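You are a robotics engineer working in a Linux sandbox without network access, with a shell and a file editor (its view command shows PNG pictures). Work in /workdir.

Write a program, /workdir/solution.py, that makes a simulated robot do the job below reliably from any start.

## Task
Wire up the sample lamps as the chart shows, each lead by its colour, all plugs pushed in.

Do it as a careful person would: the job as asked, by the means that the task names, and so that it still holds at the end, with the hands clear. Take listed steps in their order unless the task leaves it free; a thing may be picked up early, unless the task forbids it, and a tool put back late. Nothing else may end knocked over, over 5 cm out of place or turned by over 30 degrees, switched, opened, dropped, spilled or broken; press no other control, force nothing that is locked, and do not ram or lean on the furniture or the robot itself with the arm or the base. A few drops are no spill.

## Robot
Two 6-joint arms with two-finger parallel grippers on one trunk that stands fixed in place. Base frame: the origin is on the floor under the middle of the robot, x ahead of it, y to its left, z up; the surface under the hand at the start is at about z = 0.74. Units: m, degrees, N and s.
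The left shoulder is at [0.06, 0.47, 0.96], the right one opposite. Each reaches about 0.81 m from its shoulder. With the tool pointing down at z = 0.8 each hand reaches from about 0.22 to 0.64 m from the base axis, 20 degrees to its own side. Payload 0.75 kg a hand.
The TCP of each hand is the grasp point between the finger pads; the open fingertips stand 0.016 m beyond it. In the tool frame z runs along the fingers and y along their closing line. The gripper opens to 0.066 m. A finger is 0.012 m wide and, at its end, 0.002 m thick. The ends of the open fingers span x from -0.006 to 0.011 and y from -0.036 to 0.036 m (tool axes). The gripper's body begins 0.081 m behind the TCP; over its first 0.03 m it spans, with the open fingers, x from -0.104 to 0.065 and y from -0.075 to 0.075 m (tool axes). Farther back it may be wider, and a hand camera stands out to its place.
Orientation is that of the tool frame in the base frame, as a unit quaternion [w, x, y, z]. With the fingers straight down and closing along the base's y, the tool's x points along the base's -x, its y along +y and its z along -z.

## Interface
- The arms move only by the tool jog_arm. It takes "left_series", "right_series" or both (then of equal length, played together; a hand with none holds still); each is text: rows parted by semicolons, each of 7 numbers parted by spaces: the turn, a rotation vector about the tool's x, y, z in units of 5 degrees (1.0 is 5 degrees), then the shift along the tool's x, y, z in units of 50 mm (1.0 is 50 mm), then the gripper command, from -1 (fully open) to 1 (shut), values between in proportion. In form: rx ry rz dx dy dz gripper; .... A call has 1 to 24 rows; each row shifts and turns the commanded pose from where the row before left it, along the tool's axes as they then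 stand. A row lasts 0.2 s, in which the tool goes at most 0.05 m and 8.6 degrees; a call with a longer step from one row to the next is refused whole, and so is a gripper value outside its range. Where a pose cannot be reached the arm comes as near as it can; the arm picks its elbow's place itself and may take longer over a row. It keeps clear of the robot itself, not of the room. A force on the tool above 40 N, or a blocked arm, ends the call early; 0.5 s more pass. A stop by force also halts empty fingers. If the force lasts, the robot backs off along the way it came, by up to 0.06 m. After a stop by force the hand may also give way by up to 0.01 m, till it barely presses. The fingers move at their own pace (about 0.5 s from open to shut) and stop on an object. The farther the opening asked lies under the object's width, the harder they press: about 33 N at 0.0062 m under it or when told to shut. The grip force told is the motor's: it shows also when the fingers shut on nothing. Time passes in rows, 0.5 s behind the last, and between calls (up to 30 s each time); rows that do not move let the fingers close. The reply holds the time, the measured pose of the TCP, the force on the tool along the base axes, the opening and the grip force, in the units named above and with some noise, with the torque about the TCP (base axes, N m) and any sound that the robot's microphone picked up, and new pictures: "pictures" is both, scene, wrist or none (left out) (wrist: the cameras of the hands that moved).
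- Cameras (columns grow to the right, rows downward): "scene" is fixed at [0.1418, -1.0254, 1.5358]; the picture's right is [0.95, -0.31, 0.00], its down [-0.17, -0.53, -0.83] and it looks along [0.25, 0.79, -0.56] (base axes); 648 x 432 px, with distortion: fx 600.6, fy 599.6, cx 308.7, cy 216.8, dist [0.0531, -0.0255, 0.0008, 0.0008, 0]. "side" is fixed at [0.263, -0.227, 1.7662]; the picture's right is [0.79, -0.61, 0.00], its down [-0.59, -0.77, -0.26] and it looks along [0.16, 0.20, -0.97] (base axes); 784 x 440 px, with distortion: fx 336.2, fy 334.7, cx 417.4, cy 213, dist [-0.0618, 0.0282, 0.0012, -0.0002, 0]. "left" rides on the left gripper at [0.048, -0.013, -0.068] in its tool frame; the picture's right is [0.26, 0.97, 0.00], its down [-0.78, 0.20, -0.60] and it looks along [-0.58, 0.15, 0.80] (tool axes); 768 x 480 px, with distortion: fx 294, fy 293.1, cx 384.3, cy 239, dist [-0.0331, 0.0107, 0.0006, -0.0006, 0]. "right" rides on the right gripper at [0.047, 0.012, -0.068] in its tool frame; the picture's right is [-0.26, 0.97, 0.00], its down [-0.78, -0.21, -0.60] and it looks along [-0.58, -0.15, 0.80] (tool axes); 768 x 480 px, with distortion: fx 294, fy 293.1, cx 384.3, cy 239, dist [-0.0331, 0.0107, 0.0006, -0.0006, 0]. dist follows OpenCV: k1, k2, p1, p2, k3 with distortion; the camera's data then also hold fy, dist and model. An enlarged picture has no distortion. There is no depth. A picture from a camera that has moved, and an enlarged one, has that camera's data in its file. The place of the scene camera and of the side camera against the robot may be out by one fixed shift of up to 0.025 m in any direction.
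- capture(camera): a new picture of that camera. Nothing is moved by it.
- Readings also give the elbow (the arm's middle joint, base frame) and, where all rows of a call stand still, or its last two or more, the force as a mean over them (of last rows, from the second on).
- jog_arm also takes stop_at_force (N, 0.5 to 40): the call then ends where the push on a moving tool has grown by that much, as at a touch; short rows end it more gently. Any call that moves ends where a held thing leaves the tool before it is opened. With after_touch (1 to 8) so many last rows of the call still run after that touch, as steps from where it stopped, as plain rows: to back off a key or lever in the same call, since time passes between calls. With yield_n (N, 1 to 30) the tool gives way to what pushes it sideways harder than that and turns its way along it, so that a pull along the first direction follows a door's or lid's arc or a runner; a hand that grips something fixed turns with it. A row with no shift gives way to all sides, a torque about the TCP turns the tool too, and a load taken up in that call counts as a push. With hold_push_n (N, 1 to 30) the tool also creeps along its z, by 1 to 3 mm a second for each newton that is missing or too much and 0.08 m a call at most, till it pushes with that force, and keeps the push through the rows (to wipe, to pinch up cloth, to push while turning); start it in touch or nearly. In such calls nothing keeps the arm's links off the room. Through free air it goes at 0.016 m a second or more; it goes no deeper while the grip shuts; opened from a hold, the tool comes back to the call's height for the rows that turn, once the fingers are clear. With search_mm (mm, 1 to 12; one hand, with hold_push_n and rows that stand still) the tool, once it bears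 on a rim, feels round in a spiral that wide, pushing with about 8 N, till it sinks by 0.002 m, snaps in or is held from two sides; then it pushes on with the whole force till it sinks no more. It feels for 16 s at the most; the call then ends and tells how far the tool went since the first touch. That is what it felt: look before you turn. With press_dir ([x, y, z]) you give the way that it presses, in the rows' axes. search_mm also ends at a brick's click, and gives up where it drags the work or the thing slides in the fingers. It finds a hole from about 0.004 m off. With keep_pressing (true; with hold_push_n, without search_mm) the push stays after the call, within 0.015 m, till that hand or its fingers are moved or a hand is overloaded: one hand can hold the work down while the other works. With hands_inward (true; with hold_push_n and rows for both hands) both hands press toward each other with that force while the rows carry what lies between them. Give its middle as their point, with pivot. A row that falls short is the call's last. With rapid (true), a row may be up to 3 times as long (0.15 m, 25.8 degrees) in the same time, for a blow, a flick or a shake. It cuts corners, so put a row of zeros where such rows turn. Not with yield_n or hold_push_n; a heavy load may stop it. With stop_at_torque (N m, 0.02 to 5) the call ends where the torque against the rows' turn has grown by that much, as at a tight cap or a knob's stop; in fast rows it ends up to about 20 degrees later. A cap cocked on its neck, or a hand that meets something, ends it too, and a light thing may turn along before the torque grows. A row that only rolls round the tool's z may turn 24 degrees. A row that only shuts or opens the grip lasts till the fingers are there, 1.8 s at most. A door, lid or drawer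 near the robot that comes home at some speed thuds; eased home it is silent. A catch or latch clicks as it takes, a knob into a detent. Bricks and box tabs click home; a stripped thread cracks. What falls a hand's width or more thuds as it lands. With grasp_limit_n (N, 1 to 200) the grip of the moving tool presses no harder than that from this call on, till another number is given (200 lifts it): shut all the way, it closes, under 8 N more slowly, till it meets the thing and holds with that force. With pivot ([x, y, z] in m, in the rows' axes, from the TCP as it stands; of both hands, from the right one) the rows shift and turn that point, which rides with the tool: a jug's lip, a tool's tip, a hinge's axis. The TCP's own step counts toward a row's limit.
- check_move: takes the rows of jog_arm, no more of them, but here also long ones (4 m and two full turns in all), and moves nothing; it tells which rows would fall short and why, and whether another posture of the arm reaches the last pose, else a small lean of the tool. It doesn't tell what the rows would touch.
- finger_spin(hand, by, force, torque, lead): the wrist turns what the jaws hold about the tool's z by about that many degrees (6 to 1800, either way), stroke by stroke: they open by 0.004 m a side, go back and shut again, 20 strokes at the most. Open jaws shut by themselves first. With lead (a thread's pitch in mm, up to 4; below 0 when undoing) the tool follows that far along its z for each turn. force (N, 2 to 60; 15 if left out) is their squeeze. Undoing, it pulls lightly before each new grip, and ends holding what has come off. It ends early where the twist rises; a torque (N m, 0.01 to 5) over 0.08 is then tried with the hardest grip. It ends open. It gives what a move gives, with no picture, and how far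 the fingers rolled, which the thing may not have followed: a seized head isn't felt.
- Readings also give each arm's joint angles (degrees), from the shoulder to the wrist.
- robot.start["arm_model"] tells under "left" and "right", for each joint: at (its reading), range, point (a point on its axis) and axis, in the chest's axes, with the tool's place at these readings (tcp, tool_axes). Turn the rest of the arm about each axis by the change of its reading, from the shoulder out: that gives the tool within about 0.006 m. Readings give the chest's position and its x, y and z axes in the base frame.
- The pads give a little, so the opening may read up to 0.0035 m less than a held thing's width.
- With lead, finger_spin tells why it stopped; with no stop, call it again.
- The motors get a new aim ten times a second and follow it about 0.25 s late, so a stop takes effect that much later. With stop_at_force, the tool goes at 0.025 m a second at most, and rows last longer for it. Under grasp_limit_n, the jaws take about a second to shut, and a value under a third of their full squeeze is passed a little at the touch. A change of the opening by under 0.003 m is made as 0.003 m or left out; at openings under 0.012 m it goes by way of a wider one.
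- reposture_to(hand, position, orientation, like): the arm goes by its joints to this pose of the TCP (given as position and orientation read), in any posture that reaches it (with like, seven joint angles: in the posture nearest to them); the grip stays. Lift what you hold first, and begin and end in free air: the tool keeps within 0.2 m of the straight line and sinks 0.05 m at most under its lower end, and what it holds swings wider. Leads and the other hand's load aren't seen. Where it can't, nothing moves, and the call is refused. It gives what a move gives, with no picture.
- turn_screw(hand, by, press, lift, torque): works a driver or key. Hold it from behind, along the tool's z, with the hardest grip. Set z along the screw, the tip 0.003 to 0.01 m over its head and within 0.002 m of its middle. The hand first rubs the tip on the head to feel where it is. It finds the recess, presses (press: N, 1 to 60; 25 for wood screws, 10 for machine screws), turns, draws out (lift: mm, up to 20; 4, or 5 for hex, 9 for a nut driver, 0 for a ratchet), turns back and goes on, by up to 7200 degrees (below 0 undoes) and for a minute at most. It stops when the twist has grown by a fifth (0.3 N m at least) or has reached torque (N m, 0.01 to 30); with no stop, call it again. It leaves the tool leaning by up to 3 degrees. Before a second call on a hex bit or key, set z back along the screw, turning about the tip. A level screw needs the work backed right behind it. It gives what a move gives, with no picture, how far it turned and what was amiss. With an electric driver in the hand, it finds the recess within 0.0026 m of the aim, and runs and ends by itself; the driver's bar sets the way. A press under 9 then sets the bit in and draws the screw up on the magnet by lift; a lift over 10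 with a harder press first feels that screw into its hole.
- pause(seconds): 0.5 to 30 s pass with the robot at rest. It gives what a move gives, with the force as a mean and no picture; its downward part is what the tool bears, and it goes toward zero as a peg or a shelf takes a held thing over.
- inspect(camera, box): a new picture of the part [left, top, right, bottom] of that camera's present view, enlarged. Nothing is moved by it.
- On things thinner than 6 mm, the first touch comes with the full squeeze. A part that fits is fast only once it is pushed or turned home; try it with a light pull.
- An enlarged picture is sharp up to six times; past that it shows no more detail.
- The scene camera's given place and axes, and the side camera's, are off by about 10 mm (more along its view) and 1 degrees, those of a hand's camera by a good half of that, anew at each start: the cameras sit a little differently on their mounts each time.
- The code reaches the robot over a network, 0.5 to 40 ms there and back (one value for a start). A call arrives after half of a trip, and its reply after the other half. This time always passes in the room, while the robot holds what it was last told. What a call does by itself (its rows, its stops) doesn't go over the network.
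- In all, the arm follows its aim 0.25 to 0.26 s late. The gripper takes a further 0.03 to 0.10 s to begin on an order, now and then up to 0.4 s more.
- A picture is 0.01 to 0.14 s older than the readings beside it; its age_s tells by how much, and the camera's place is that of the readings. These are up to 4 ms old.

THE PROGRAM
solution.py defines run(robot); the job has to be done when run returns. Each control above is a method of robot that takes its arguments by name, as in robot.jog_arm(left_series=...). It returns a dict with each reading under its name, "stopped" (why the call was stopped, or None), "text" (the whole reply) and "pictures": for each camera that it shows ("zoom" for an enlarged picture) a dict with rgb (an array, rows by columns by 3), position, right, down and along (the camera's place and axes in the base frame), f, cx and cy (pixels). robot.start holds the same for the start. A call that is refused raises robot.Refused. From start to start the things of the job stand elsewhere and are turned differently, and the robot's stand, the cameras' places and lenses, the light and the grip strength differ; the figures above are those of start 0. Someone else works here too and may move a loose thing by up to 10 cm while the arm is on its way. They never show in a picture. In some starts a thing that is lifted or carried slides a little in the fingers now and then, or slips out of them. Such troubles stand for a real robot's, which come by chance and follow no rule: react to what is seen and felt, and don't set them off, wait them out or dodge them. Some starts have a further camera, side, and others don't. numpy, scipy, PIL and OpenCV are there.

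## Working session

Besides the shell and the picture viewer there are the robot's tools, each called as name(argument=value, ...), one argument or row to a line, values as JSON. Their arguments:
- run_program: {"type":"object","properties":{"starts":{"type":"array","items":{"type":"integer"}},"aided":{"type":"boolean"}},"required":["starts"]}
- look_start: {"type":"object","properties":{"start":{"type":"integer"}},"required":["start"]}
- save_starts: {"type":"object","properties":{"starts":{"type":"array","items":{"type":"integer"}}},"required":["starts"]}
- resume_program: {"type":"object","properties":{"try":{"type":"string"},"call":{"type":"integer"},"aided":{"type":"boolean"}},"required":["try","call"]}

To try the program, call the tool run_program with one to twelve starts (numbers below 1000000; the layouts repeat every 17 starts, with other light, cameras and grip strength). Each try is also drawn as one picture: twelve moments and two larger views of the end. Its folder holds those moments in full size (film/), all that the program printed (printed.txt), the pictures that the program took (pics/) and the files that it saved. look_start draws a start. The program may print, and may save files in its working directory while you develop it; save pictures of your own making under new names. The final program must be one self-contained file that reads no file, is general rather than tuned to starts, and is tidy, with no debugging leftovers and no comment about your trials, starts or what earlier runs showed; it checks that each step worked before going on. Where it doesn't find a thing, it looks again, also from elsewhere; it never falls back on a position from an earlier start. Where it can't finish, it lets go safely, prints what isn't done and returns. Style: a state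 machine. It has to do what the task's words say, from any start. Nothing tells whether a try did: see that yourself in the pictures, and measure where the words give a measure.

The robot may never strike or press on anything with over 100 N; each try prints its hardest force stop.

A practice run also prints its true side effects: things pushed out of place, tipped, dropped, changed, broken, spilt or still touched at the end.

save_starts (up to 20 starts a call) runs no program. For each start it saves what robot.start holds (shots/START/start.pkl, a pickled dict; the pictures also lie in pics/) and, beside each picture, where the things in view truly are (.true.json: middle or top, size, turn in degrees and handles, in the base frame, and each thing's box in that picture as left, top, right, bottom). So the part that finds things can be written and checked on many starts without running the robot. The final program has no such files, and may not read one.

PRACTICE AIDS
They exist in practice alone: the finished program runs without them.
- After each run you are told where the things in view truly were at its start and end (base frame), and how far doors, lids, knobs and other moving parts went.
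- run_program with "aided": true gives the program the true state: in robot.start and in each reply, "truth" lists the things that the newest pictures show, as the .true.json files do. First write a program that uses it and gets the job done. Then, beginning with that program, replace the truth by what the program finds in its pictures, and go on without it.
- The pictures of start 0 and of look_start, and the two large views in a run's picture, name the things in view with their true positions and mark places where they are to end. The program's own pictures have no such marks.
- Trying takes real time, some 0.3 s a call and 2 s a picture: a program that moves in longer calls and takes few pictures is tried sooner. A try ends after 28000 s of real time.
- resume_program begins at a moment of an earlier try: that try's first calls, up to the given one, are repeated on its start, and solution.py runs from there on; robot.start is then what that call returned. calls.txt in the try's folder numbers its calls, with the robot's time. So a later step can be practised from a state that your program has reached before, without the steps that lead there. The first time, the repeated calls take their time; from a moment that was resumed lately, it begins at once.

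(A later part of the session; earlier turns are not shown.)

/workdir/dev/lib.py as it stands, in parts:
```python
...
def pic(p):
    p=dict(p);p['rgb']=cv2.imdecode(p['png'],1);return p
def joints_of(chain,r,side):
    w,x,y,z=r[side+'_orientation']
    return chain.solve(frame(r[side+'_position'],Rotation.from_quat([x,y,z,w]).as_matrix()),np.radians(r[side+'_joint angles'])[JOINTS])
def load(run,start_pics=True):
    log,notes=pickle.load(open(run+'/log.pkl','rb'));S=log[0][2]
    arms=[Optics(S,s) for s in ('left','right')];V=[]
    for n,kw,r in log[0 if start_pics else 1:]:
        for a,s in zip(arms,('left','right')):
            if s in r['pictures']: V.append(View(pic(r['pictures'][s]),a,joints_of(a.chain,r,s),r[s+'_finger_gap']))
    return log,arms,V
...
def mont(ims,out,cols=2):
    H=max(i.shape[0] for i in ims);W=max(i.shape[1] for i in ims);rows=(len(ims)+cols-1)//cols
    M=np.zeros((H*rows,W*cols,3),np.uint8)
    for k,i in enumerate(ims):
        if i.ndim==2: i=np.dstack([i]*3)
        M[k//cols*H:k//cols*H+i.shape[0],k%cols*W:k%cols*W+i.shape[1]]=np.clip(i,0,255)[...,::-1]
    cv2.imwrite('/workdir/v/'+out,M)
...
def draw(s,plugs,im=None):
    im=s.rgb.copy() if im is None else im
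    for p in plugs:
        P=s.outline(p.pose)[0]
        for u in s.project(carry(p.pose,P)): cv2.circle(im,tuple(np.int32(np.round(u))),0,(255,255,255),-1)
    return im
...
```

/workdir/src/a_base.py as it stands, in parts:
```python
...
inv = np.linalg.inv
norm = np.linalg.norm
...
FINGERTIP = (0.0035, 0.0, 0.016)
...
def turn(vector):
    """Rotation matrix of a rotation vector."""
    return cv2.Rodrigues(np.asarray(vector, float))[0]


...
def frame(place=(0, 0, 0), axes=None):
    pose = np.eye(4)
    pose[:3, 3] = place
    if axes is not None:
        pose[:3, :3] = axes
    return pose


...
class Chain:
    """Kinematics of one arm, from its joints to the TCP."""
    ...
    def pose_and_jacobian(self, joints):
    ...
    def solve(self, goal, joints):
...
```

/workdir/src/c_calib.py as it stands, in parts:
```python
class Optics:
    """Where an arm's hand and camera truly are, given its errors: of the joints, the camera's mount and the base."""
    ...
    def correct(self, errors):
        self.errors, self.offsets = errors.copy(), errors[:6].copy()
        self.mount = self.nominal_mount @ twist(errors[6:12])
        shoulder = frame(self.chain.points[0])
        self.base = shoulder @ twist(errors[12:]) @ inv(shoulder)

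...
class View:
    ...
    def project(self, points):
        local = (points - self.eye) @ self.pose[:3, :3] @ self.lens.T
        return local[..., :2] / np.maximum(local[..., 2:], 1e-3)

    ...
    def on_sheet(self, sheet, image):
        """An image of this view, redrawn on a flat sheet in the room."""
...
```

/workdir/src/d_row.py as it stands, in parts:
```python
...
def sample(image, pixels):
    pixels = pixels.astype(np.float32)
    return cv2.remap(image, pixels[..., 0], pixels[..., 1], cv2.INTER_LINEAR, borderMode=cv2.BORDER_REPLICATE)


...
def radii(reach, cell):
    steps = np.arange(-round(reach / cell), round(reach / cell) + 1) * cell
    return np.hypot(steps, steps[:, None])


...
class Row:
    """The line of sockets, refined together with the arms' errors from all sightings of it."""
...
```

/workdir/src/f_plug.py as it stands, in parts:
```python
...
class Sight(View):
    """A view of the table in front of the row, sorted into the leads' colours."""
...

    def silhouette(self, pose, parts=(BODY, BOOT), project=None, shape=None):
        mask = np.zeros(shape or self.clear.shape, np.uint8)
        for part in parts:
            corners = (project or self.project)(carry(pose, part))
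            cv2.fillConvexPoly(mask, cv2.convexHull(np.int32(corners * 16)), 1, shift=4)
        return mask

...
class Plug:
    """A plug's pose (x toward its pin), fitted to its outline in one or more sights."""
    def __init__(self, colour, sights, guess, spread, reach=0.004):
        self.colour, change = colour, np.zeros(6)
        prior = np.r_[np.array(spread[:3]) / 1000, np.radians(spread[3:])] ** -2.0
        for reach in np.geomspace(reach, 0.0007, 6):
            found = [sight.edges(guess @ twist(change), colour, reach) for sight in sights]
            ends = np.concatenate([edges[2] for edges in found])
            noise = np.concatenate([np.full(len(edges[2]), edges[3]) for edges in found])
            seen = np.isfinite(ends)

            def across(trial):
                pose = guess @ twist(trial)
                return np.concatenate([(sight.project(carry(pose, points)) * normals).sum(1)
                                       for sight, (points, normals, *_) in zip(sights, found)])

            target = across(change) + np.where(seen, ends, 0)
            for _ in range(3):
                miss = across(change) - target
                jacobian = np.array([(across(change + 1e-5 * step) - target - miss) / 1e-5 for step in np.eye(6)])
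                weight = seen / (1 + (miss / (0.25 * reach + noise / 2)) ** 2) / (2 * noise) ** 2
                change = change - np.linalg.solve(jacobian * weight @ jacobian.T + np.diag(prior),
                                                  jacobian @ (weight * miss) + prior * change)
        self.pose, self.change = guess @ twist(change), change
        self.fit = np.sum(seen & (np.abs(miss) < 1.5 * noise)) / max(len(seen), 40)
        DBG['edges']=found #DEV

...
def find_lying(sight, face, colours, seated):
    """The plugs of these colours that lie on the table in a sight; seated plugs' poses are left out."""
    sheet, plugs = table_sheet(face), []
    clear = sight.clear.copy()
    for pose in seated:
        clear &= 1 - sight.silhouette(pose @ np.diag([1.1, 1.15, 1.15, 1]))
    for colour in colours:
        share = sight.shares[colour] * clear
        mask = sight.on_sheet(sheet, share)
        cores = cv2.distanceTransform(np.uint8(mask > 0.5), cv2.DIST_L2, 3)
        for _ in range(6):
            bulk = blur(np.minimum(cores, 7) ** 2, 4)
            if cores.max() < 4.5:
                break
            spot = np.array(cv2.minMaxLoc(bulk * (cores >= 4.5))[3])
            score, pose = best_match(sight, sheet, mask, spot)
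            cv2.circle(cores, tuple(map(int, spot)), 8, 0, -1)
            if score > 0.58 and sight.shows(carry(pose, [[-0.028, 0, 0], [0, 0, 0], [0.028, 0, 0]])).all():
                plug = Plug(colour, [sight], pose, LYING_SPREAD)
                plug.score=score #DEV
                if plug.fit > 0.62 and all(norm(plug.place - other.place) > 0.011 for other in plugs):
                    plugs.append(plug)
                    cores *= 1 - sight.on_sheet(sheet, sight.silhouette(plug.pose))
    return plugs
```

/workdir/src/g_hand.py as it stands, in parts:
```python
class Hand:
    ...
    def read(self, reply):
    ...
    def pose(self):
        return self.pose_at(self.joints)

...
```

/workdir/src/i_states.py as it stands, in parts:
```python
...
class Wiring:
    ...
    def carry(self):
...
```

View /workdir/v/m1.png

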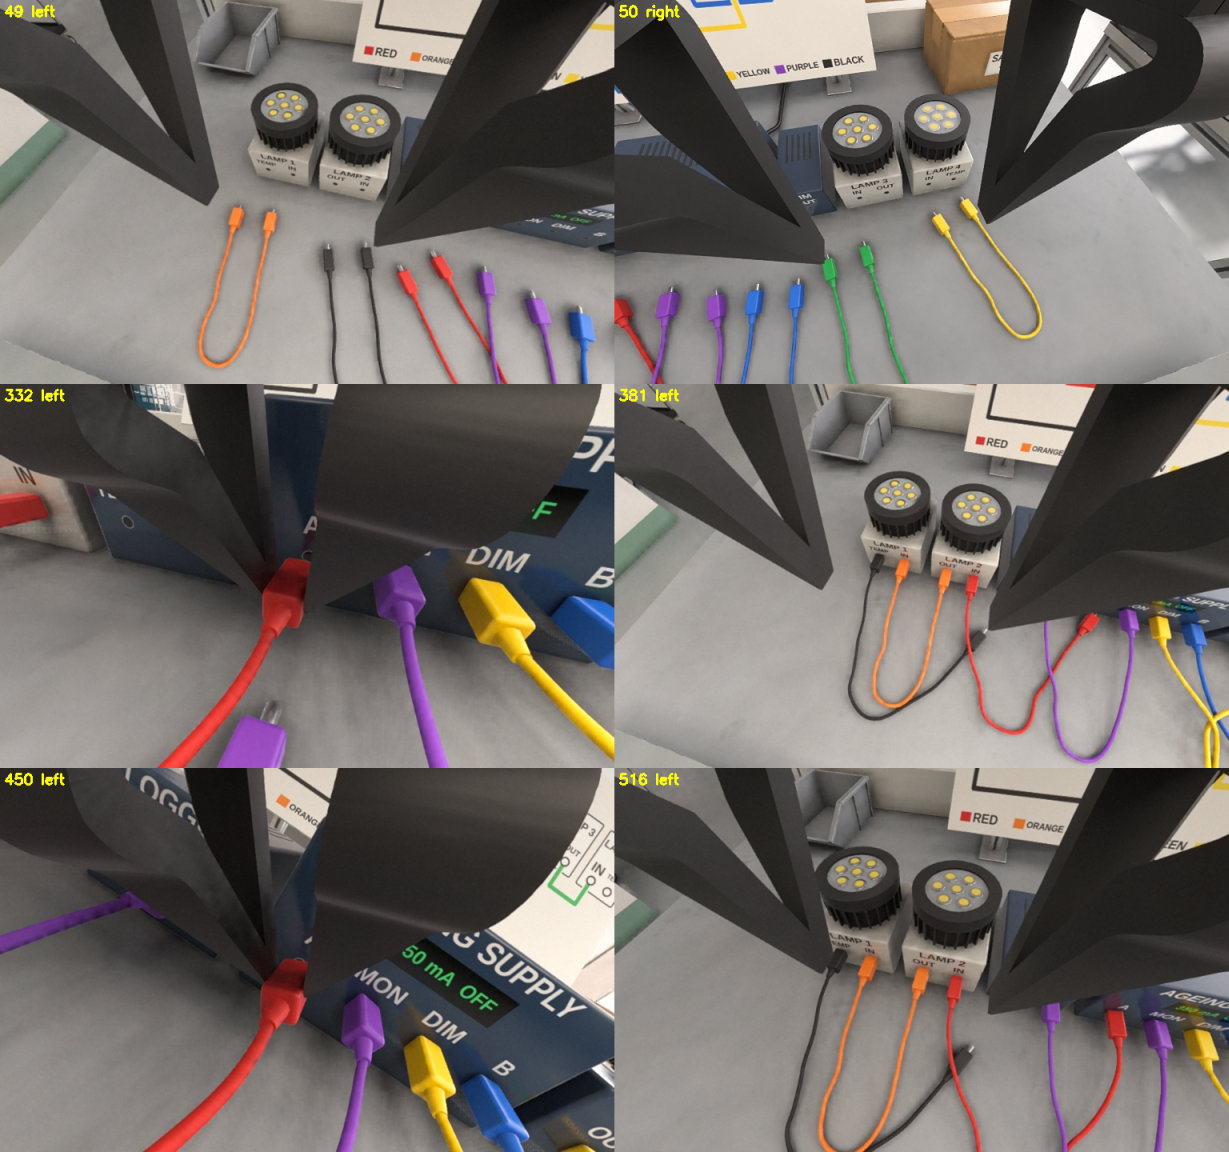

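```bash
cd /workdir; cat > dev/r3.py <<'E'
exec(open('/workdir/dev/lib.py').read())
run=glob.glob('/workdir/runs/'+sys.argv[1]+'*')[0];log,notes=pickle.load(open(run+'/log.pkl','rb'))
last={}
for n in notes:
    if n[0]!='send': continue
    _,s,i,q0,q,qc,sag=n
    if int(sys.argv[2])<=i<=int(sys.argv[3]) and s in last:
        print(i,s[0],'dc',*['%6.2f'%v for v in np.degrees(qc-last[s])],' dq',*['%6.2f'%v for v in np.degrees(q-q0)],' lag',*['%5.2f'%v for v in np.degrees(qc-q)])
    last[s]=qc
E
python3 dev/r3.py 015_start0 320 338;python3 dev/r3.py 015_start0 102 120
```

```text
320 l dc   0.00   0.00   0.00   0.00   0.00   0.00  dq   0.01   0.01  -0.03   0.01   0.02   0.12  lag  0.03 -0.87 -0.33  0.02  0.06  0.01
321 l dc  18.99  26.63   3.96 -25.94 -52.59  20.79  dq  18.81  26.20   4.20 -25.36 -52.13  20.17  lag  0.21 -0.43 -0.57 -0.57 -0.39  0.63
322 l dc   0.22   0.17   1.03  -0.48  -0.37   0.36  dq   0.31   0.19   0.35  -0.79  -0.70   0.83  lag  0.12 -0.45  0.11 -0.26 -0.06  0.15
323 l dc   0.00   0.00   0.00   0.00   0.00   0.00  dq   0.01  -0.01   0.06  -0.03  -0.05   0.05  lag  0.11 -0.44  0.05 -0.23 -0.01  0.10
324 l dc  -1.03   4.74  -3.18  -1.15  -1.71   1.59  dq  -0.71   4.76  -2.49  -1.39  -1.45   1.60  lag -0.21 -0.46 -0.65  0.02 -0.27  0.09
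325 l dc  -0.50   2.37  -1.41  -0.18  -1.26   0.16  dq  -0.46   2.51  -1.90  -0.25  -1.25   0.38  lag -0.26 -0.60 -0.15  0.08 -0.28 -0.12
326 l dc  -0.05  -1.38   1.21   0.47  -0.01  -0.54  dq  -0.17  -0.02   0.67   0.75  -0.08  -0.63  lag -0.14 -1.96  0.39 -0.20 -0.21 -0.03
327 l dc   0.36  -0.12  -0.90  -1.08   0.51   0.74  dq   0.10   0.01  -0.08  -1.00   0.22   0.35  lag  0.13 -2.09 -0.44 -0.28  0.08  0.36
328 l dc   0.02  -0.13  -0.10   0.72  -0.59   0.07  dq   0.01  -0.03  -0.09   0.33  -0.17   0.48  lag  0.14 -2.19 -0.45  0.11 -0.34 -0.05
329 l dc   0.00   0.00   0.00   0.00   0.00   0.00  dq   0.04  -0.05   0.06  -0.16  -0.41   0.22  lag  0.10 -2.14 -0.51  0.27  0.08 -0.28
330 l dc   3.05   7.68 -24.77   2.62  22.39   7.71  dq   3.08   5.95 -24.45   2.88  22.17   7.31  lag  0.07 -0.40 -0.82  0.02  0.30  0.13
331 l dc  -1.57   5.26  -3.70  -0.62  -2.03  -0.79  dq  -1.37   5.32  -3.70  -0.45  -1.60  -0.66  lag -0.13 -0.47 -0.82 -0.15 -0.13 -0.00
332 l dc   0.00   0.00   0.00   0.00   0.00   0.00  dq  -0.03  -0.04   0.05   0.06  -0.13  -0.04  lag -0.09 -0.43 -0.87 -0.21  0.00  0.04
333 l dc  -0.24   0.44  -0.96   0.49   0.64  -0.12  dq  -0.19   0.58  -1.22   0.36   0.30  -0.07  lag -0.14 -0.57 -0.60 -0.07  0.34 -0.01
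334 l dc  -0.02  -1.34   0.94  -0.72   0.03  -0.00  dq  -0.05  -0.06   0.18  -0.54   0.22  -0.14  lag -0.11 -1.86  0.16 -0.25  0.15  0.13
335 l dc   0.27  -0.04   0.04   0.62  -0.63   0.45  dq   0.02   0.03   0.01   0.41  -0.21   0.55  lag  0.14 -1.93  0.19 -0.05 -0.28  0.03
336 l dc   0.01  -0.07   0.03  -0.60   0.45  -0.74  dq   0.05   0.01   0.00  -0.37   0.31  -0.64  lag  0.10 -2.02  0.22 -0.28 -0.14 -0.08
337 l dc  -1.06   2.28  -3.07   0.83   0.51  -1.00  dq  -0.20   0.72  -1.82   0.69   0.35  -0.69  lag -0.77 -0.45 -1.03 -0.14  0.03 -0.38
338 l dc  -1.29  -0.02  -0.93  -1.48  -0.29  -0.30  dq   0.03   0.25  -0.50   0.15   0.35  -0.39  lag -2.08 -0.72 -1.46 -1.76 -0.62 -0.29
102 r dc   0.00   0.00   0.00   0.00   0.00   0.00  dq   0.02  -0.05   0.07   0.00  -0.02   0.02  lag -0.27 -2.00 -0.08  0.25  0.48 -0.49
103 r dc  24.71  23.73   8.47 -33.18 -45.23  51.81  dq  24.53  21.89   8.58 -32.62 -44.11  51.29  lag -0.09 -0.16 -0.19 -0.31 -0.64  0.03
104 r dc  -0.29   0.68   1.20  -0.21  -0.72   0.22  dq  -0.06   0.63   0.94  -0.66  -1.22   0.64  lag -0.32 -0.10  0.07  0.14 -0.15 -0.39
105 r dc   0.00   0.00   0.00   0.00   0.00   0.00  dq  -0.00  -0.01   0.06  -0.03  -0.05   0.03  lag -0.31 -0.10  0.00  0.17 -0.09 -0.42
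106 r dc  -1.23   4.41  -2.50  -1.17  -2.66   0.51  dq  -1.44   4.57  -1.98  -0.45  -2.45  -0.27  lag -0.11 -0.25 -0.52 -0.55 -0.30  0.35
107 r dc   0.44  -1.39   0.86  -0.69  -0.16   0.74  dq   0.30   0.04  -0.09  -0.75   0.14   0.72  lag  0.03 -1.68  0.42 -0.49 -0.61  0.38
108 r dc  -0.96   3.24  -1.31  -0.78  -1.72   0.54  dq  -0.79   1.78  -0.19  -0.97  -2.00   0.67  lag -0.14 -0.22 -0.69 -0.30 -0.33  0.24
109 r dc   0.00   0.00   0.00   0.00   0.00   0.00  dq  -0.00   0.18  -0.37  -0.02   0.01  -0.13  lag -0.14 -0.40 -0.32 -0.28 -0.34  0.37
110 r dc -16.31 -12.35   8.90   6.90  -5.11 -26.95  dq -16.20 -10.24   8.36   6.29  -5.09 -25.98  lag -0.25 -2.51  0.21  0.32 -0.36 -0.60
111 r dc  -1.33   5.92  -3.19  -1.59  -2.83   0.48  dq  -1.53   3.56  -2.20  -0.47  -2.98  -0.56  lag -0.05 -0.15 -0.77 -0.80 -0.21  0.45
112 r dc   0.44   0.71  -0.26  -0.72   0.59   0.72  dq   0.26   0.72  -0.13  -1.60  -0.06   1.40  lag  0.13 -0.16 -0.90  0.09  0.43 -0.23
113 r dc   0.00   0.00   0.00   0.00   0.00   0.00  dq  -0.01   0.02  -0.06   0.03   0.04  -0.04  lag  0.14 -0.18 -0.84  0.05  0.39 -0.19
114 r dc   0.06   0.10   0.92  -2.27  -1.37   2.28  dq  -0.02   0.19  -0.06  -1.68  -0.86   1.63  lag  0.22 -0.27  0.14 -0.53 -0.12  0.47
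115 r dc   0.09  -1.35   0.32  -0.62  -0.11   0.70  dq   0.19  -0.02   0.09  -0.69  -0.04   0.77  lag  0.12 -1.60  0.36 -0.45 -0.20  0.39
116 r dc  -0.34  -0.09   0.23   0.48  -0.07  -0.40  dq  -0.12   0.01   0.24   0.16  -0.04  -0.21  lag -0.10 -1.70  0.35 -0.13 -0.23  0.21
117 r dc   0.26  -0.10  -0.73  -0.48  -0.04   0.46  dq   0.07  -0.00  -0.01  -0.50  -0.05   0.73  lag  0.08 -1.80 -0.37 -0.11 -0.22 -0.06
118 r dc  -1.02   1.95  -1.77   1.70   0.90  -2.58  dq  -0.49   0.48  -1.36   1.58   0.77  -2.26  lag -0.45 -0.33 -0.79  0.00 -0.09 -0.38
119 r dc  -0.84  -0.19  -0.96  -0.71  -0.41  -0.41  dq  -0.12   0.34  -0.62   0.27   0.21  -0.99  lag -1.16 -0.85 -1.13 -0.97 -0.71  0.20
120 r dc  -0.59  -0.19  -0.61  -0.59  -0.34  -0.20  dq  -0.01   0.13  -0.17  -0.23   0.03   0.52  lag -1.74 -1.17 -1.57 -1.33 -1.08 -0.53
```

```bash
cd /workdir; python3 dev/r3.py 015_start0 338 350;python3 dev/r3.py 015_start0 456 468; ls -la --time-style=full-iso runs/015_start0 | cut -c30-; python3 - <<'E'
import pickle,numpy as np
np.set_printoptions(precision=1,suppress=True,linewidth=200)
U=np.r_[[57.3]*6,[1000]*3,[57.3]*3,[1000]*3,[57.3]*3]
for r in ('014','015'):
    log,notes=pickle.load(open(f'runs/{r}_start0/log.pkl','rb'))
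    c=[n for n in notes if n[0]=='cal'][0];print(c[1][0]*U,c[1][1]*U,c[3][[0,7,14]]*1000,sep='\n')
E
```

```text
338 l dc  -1.29  -0.02  -0.93  -1.48  -0.29  -0.30  dq   0.03   0.25  -0.50   0.15   0.35  -0.39  lag -2.08 -0.72 -1.46 -1.76 -0.62 -0.29
339 l dc  -0.92  -0.09  -0.55  -1.14  -0.28  -0.15  dq   0.00   0.23  -0.46   0.27   0.42  -0.26  lag -3.01 -1.04 -1.55 -3.17 -1.33 -0.19
340 l dc   3.01   1.04   1.55   3.17   1.33   0.19  dq   0.00   0.00   0.00   0.00   0.00   0.00  lag  0.00  0.00  0.00  0.00  0.00  0.00
341 l dc   1.48  -8.25   3.96   0.41   2.65   0.62  dq   1.21  -6.61   3.54   0.35   2.33   0.19  lag  0.27 -1.64  0.42  0.07  0.32  0.44
342 l dc   0.00   0.00   0.00   0.00   0.00   0.00  dq   0.05  -0.20   0.48  -0.10   0.05   0.37  lag  0.22 -1.44 -0.06  0.17  0.27  0.07
343 l dc -20.75 -38.69  27.60  24.57  31.43 -29.39  dq -20.54 -39.43  27.28  24.76  31.28 -29.59  lag  0.02 -0.70  0.26 -0.02  0.42  0.28
344 l dc   0.00   0.00   0.00   0.00   0.00   0.00  dq   0.00  -0.04   0.06   0.00  -0.01   0.00  lag  0.02 -0.66  0.21 -0.02  0.43  0.28
345 r dc   0.00   0.00   0.00   0.00   0.00   0.00  dq  -0.08  -0.53   0.14   0.15   0.44   0.06  lag -0.23 -1.54 -0.11  0.18 -0.08 -0.14
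346 l dc   0.00   0.00   0.00   0.00   0.00   0.00  dq  -0.00  -0.04   0.08   0.07   0.05   0.11  lag  0.02 -0.62  0.12 -0.09  0.38  0.17
347 l dc  26.10  35.90 -12.98 -28.50 -39.22  38.27  dq  25.99  34.40 -12.38 -28.83 -38.57  38.39  lag  0.13  0.88 -0.48  0.24 -0.26  0.05
348 l dc  -0.37   0.00  -0.02   1.06  -0.24  -0.87  dq  -0.11   0.09  -0.21   0.92  -0.04  -0.43  lag -0.12  0.80 -0.29  0.38 -0.46 -0.39
349 l dc  -0.02   0.00   0.91  -0.66  -0.20  -0.12  dq  -0.02   0.02   0.62  -0.76  -0.87  -0.09  lag -0.12  0.78 -0.00  0.48  0.21 -0.42
350 l dc   0.00   0.00   0.00   0.00   0.00   0.00  dq  -0.00  -0.01   0.08  -0.03  -0.07   0.04  lag -0.12  0.79 -0.08  0.51  0.28 -0.46
456 l dc  -1.30  -0.14  -0.83   0.22  -0.06  -0.90  dq   0.14   0.22  -0.66   0.82   0.90  -0.85  lag -2.26  0.66 -1.40 -0.20 -0.17 -0.71
457 l dc  -0.93  -0.16  -0.52  -0.04  -0.08  -0.45  dq  -0.02   0.04  -0.13   1.02   0.08  -1.08  lag -3.17  0.46 -1.79 -1.26 -0.33 -0.08
458 l dc   3.17  -0.46   1.79   1.26   0.33   0.08  dq  -0.00  -0.02   0.03  -0.77  -0.05   0.69  lag  0.00  0.02 -0.03  0.77  0.05 -0.69
459 l dc   0.87  -9.03   7.85  -1.13   0.96   1.34  dq   0.61  -7.72   7.75  -0.45   0.51   0.52  lag  0.26 -1.30  0.07  0.08  0.50  0.13
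460 l dc   0.00   0.00   0.00   0.00   0.00   0.00  dq   0.01  -0.02  -0.02   0.58  -0.08  -0.61  lag  0.25 -1.28  0.09 -0.50  0.57  0.74
461 l dc -16.76 -26.19  -5.17  34.79  72.72 -48.89  dq -16.72 -26.47  -4.53  34.48  72.88 -48.72  lag  0.22 -0.99 -0.56 -0.18  0.42  0.57
462 r dc   0.67 -11.83   4.38   1.85   9.49   1.12  dq   0.37  -9.99   3.32   1.73   9.17   1.02  lag  0.07 -2.83  0.75  0.22 -0.30 -0.30
463 l dc   0.00   0.00   0.00   0.00   0.00   0.00  dq   0.00  -0.20   0.11  -0.03  -0.16   0.00  lag  0.21 -0.80 -0.67 -0.15  0.58  0.56
464 r dc   0.00   0.00   0.00   0.00   0.00   0.00  dq   0.03  -0.09   0.12  -0.00  -0.03  -0.09  lag  0.04 -2.74  0.63  0.23 -0.27 -0.21
465 l dc   3.91   4.47   9.75   3.80  -6.75   2.80  dq   3.73   2.92   8.67   3.72  -5.87   2.56  lag  0.40  0.75  0.42 -0.08 -0.31  0.81
466 r dc   3.64   4.12   9.31   4.06  -6.76   1.61  dq   3.66   1.79   9.61   4.07  -6.64   1.72  lag  0.01 -0.42  0.33  0.21 -0.40 -0.31
467 l dc   0.00   0.00   0.00   0.00   0.00   0.00  dq   0.07   0.01   0.10  -0.08  -0.04   0.08  lag  0.33  0.75  0.32 -0.00 -0.27  0.73
468 r dc   0.00   0.00   0.00   0.00   0.00   0.00  dq   0.01  -0.02   0.13   0.01  -0.11  -0.01  lag  0.00 -0.40  0.20  0.21 -0.29 -0.30

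 4096 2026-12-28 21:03:32.165168959 +0000 .
 4096 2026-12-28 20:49:13.369132736 +0000 ..
10269 1970-01-01 00:00:00.000000000 +0000 calls.txt
 4096 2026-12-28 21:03:32.117168957 +0000 film
66246 1970-01-01 00:00:00.000000000 +0000 film.png
16839 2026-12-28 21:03:15.137122803 +0000 lines.txt
30547 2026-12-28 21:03:15.129168240 +0000 log.pkl
12288 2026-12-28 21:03:15.048138109 +0000 pics
 2320 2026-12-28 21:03:15.137122803 +0000 printed.txt
52669 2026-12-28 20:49:13.380929272 +0000 solution.py
[-0.4 -0.5  0.   2.5 -1.5 -3.8 -4.5 -4.1  3.1  0.2 -0.5 -0.1  0.8 -1.2 -0.6 -0.1  0.4  0. ]
[ 0.  -0.   0.  -2.  -0.1  1.  -6.8  3.6 -0.6  0.1  0.1 -0.1 -0.8  1.1 -1.4 -0.1 -0.1  0. ]
[[ 515.2  359.8  770.1]
 [ 513.     3.   770.1]
 [ 510.7 -363.9  770.1]]
[-0.3 -0.3 -0.1  2.5 -1.4 -3.9 -4.4 -4.   3.   0.2 -0.6 -0.2  1.1  0.   0.1 -0.2  0.1  0. ]
[ 0.1 -0.4  0.3 -2.  -0.2  1.1 -6.6  3.2 -0.9 -0.1 -0.1 -0.  -0.2  0.6  0.2 -0.1 -0.1 -0. ]
[[ 516.9  359.1  773.4]
 [ 513.5    2.2  773.4]
 [ 510.  -364.6  773.4]]
```

```bash
cd /workdir; cat > dev/r4.py <<'E'
exec(open('/workdir/dev/lib.py').read())
def rows_to(qc,kw,side,chain):
    # joint angles of the command three moving rows before the end
    T=chain.pose(qc);R=[np.array(r.split(),float) for r in kw[side+'_series'].split(';')];k=0
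    for r in R[::-1]:
        if np.abs(r[:6]).max()<1e-4: continue
        T=T@inv(frame(r[3:6]*0.05,turn(np.radians(r[:3]*5))));k+=1
        if k==1: break
    return chain.solve(T,qc),k
D=[]
for run in sum([glob.glob('/workdir/runs/'+a+'*') for a in sys.argv[1:]],[]):
    log,notes=pickle.load(open(run+'/log.pkl','rb'));C={s:Chain(log[0][2],s) for s in ('left','right')};ok={'left':1,'right':1}
    for n in notes:
        if n[0]!='send': continue
        _,s,i,q0,q,qc,sag=n;r=log[i][2]
        if r['stopped']: ok[s]=0
        if not ok[s] or abs(q[4])<0.25 or np.abs(r[s+'_wrist_force']).max()>15 or s+'_mean force' not in r: continue
        qp,k=rows_to(qc,log[i][1],s,C[s])
        if k: D.append((np.degrees(qc-q),np.degrees(qc-qp),np.degrees(q-q0),C[s].pose_and_jacobian(q)[1][2],s=='left'))
lag,d,dq,Jz,left=map(np.array,zip(*D));print(len(D))
for j in range(6):
    m=(np.abs(dq[:,j])>0.6)&(np.sign(dq[:,j])==np.sign(d[:,j]));w=np.sign(d[m,j]);z=Jz[m,j];o=np.ones(m.sum())
    for name,A in (('c',np.c_[w,-o]),('z',np.c_[w,-o,z]),('zz',np.c_[w,w*abs(z),-o,z])):
        x=np.linalg.lstsq(A,lag[m,j])[0];r=A@x-lag[m,j];slow=np.abs(d[m,j])<0.7;print(j+1,name,m.sum(),x,'res',r.std().round(2),'slow',r[slow].std().round(2),(r*w)[slow].mean().round(2),end=' | ')
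    print()
E
python3 dev/r4.py 014 015
```

```text
270
1 c 127 [0.14 0.08] res 0.13 slow 0.11 0.03 | 1 z 127 [0.14 0.08 0.  ] res 0.13 slow 0.11 0.03 | 1 zz 127 [0.14 0.   0.08 0.  ] res 0.13 slow 0.11 0.03 | 
2 c 152 [0.96 1.24] res 0.33 slow 0.25 -0.03 | 2 z 152 [1.   0.2  2.38] res 0.28 slow 0.24 -0.02 | 2 zz 152 [ 0.16  1.98 -0.14  3.27] res 0.24 slow 0.22 0.01 | 
3 c 168 [0.45 0.29] res 0.22 slow 0.2 0.0 | 3 z 168 [0.45 0.02 0.98] res 0.22 slow 0.18 -0.01 | 3 zz 168 [ 0.63 -0.63  0.    1.05] res 0.22 slow 0.18 -0.01 | 
4 c 191 [0.19 0.01] res 0.29 slow 0.28 0.07 | 4 z 191 [ 0.16 -0.07  2.8 ] res 0.28 slow 0.26 0.06 | 4 zz 191 [ 0.16 -0.06 -0.07  2.82] res 0.28 slow 0.26 0.06 | 
5 c 179 [0.23 0.04] res 0.23 slow 0.22 0.08 | 5 z 179 [0.23 0.02 1.5 ] res 0.22 slow 0.22 0.08 | 5 zz 179 [ 0.25 -0.72  0.02  1.52] res 0.22 slow 0.22 0.09 | 
6 c 198 [0.18 0.13] res 0.35 slow 0.37 0.13 | 6 z 198 [    0.18     0.13 -1160.14] res 0.35 slow 0.37 0.12 | 6 zz 198 [    0.19 -1071.12     0.13 -1291.3 ] res 0.35 slow 0.36 0.13 | 
```

```bash
cd /workdir; python3 - <<'E'
p='/workdir/src/f_plug.py';s=open(p).read()
s=s.replace('''    def silhouette(self''','''    def others(self, colour):
        """How much each pixel is of any lead colour but this one."""
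        return np.max([share for name, share in self.shares.items() if name != colour], 0)

    def silhouette(self''')
s=s.replace('''        self.fit = np.sum(seen & (np.abs(miss) < 1.5 * noise)) / max(len(seen), 40)
''','''        inside = np.concatenate([sample(sight.others(colour), sight.project(carry(self.pose, points * 0.85))[None])[0]
                                 if len(points) else [] for sight, (points, *_) in zip(sights, found)])
        agrees = seen & (np.abs(miss) < 1.5 * noise)
        self.fit = agrees.sum() / max(np.sum(agrees | (inside < 0.5)), 45)
''')
s=s.replace('''        share = sight.shares[colour] * clear
        mask = sight.on_sheet(sheet, share)
''','''        mask = sight.on_sheet(sheet, sight.shares[colour] * clear)
        bridged = cv2.morphologyEx(mask, cv2.MORPH_CLOSE, np.uint8(radii(5, 1) < 5.3))
        mask = np.maximum(mask, bridged * (sight.on_sheet(sheet, sight.others(colour)) + mask > 0.4))
''')
s=s.replace("[[-0.028, 0, 0], [0, 0, 0], [0.028, 0, 0]]","[[-0.028, 0, 0], [0, 0, 0], [0.014, 0, 0]]")
open(p,'w').write(s)
E
cat >> dev/lib.py <<'E'
def replay(name):
    run=glob.glob('/workdir/runs/'+name+'*')[0];log,notes=pickle.load(open(run+'/log.pkl','rb'))
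    _,errs,face,places,wanted,white=[n for n in notes if n[0]=='cal'][0];arms={}
    for s,e,w in zip(('left','right'),errs,white):
        a=arms[s]=Optics(log[0][2],s);a.correct(e);a.white=w
    def sight(i):
        while not log[i][2]['pictures']: i-=1
        r=log[i][2];s=list(r['pictures'])[0];a=arms[s]
        return Sight(pic(r['pictures'][s]),a,joints_of(a.chain,r,s),r[s+'_finger_gap'],a.white)
    row=Row.__new__(Row);row.face,row.places=face,places
    return log,notes,row,wanted,sight,open(run+'/lines.txt').read().split('\n')
E
cat > dev/r5.py <<'E'
exec(open('/workdir/dev/lib.py').read())
log,notes,row,wanted,sight,lines=replay('015_start0');ims=[]
for i in (381,508,512,516,318,237):
    s=sight(i);seated=[n[5] for n in notes if n[0]=='seated' and n[2]<i]
    P=find_lying(s,row.face,set(wanted.values()),seated);print(i,[(p.colour,round(p.score,2),round(p.fit,2)) for p in P]);ims.append(draw(s,P)[::-1,::-1])
    if i==516: ims.append(s.shares['black'][::-1,::-1]*255)
mont(ims[3:5],'m1.png',2)
E=[]
for l in lines:
    if 'hover' in l:
        i=int(l[1:l.index(']')]);s=sight(i);P=find_lying(s,row.face,set(wanted.values()),[])
        tip=s.tcp@frame(FINGERTIP)@frame([0,0,0.045]);p=min(P,key=lambda p:norm(p.place-tip[:3,3]))
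        w=Plug(p.colour,[s],p.level,(6,6,4,8,8,15));print(i,p.colour,round(p.score,2),round(p.fit,2),round(w.fit,2),w.change[:3]*1000,np.degrees(w.change[3:]))
E
python3 dev/r5.py 2>&1 | sed 's/np.float64//g'
```

```text
381 [('black', 0.63, (0.74))]
508 [('black', 0.61, (0.8))]
512 []
516 [('black', 0.75, (0.7))]
318 [('black', 0.79, (0.7)), ('purple', 0.8, (0.89)), ('red', 0.82, (0.99))]
237 [('black', 0.78, (0.73)), ('purple', 0.81, (0.88)), ('purple', 0.8, (0.88)), ('red', 0.82, (0.97))]
53 green 0.83 0.97 1.0 [ 0.53 -0.12 -0.46] [-0.71  3.37 -0.31]
79 blue 0.83 0.99 1.0 [ 0.65 -0.05 -0.63] [-0.63  2.63 -0.1 ]
105 blue 0.83 0.99 1.0 [ 0.67 -0.03 -0.61] [-0.4   2.82 -0.04]
134 orange 0.87 1.0 1.0 [ 0.15  0.03 -0.15] [-1.5   0.74  0.02]
162 orange 0.91 1.0 1.0 [ 0.31  0.06 -0.31] [-1.38  0.79 -0.01]
185 black 0.79 0.7 0.79 [ 2.15  0.36 -2.39] [ 3.17 -0.99 -0.79]
214 red 0.84 1.0 1.0 [ 1.18  0.25 -1.29] [-1.15  0.75 -0.22]
244 purple 0.86 1.0 1.0 [-0.04  0.01  0.15] [-0.4   3.26 -0.05]
273 yellow 0.84 1.0 1.0 [-0.32 -0.06  0.71] [-0.69  4.12 -0.52]
299 yellow 0.86 0.99 1.0 [-0.02 -0.01  0.1 ] [-0.02  2.63 -0.08]
323 red 0.85 0.99 1.0 [ 1.21  0.23 -1.27] [-0.91  0.42 -0.27]
350 purple 0.87 1.0 1.0 [ 1.42  0.25 -1.57] [-0.98  0.15 -0.34]
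389 green 0.85 0.97 1.0 [ 0.49 -0.03 -0.43] [-0.45  3.35 -0.06]
435 red 0.82 1.0 1.0 [ 0.15  0.03 -0.13] [-0.1   0.5  -0.03]
475 red 0.83 1.0 1.0 [ 0.23  0.05 -0.22] [-0.2   0.14 -0.07]
```

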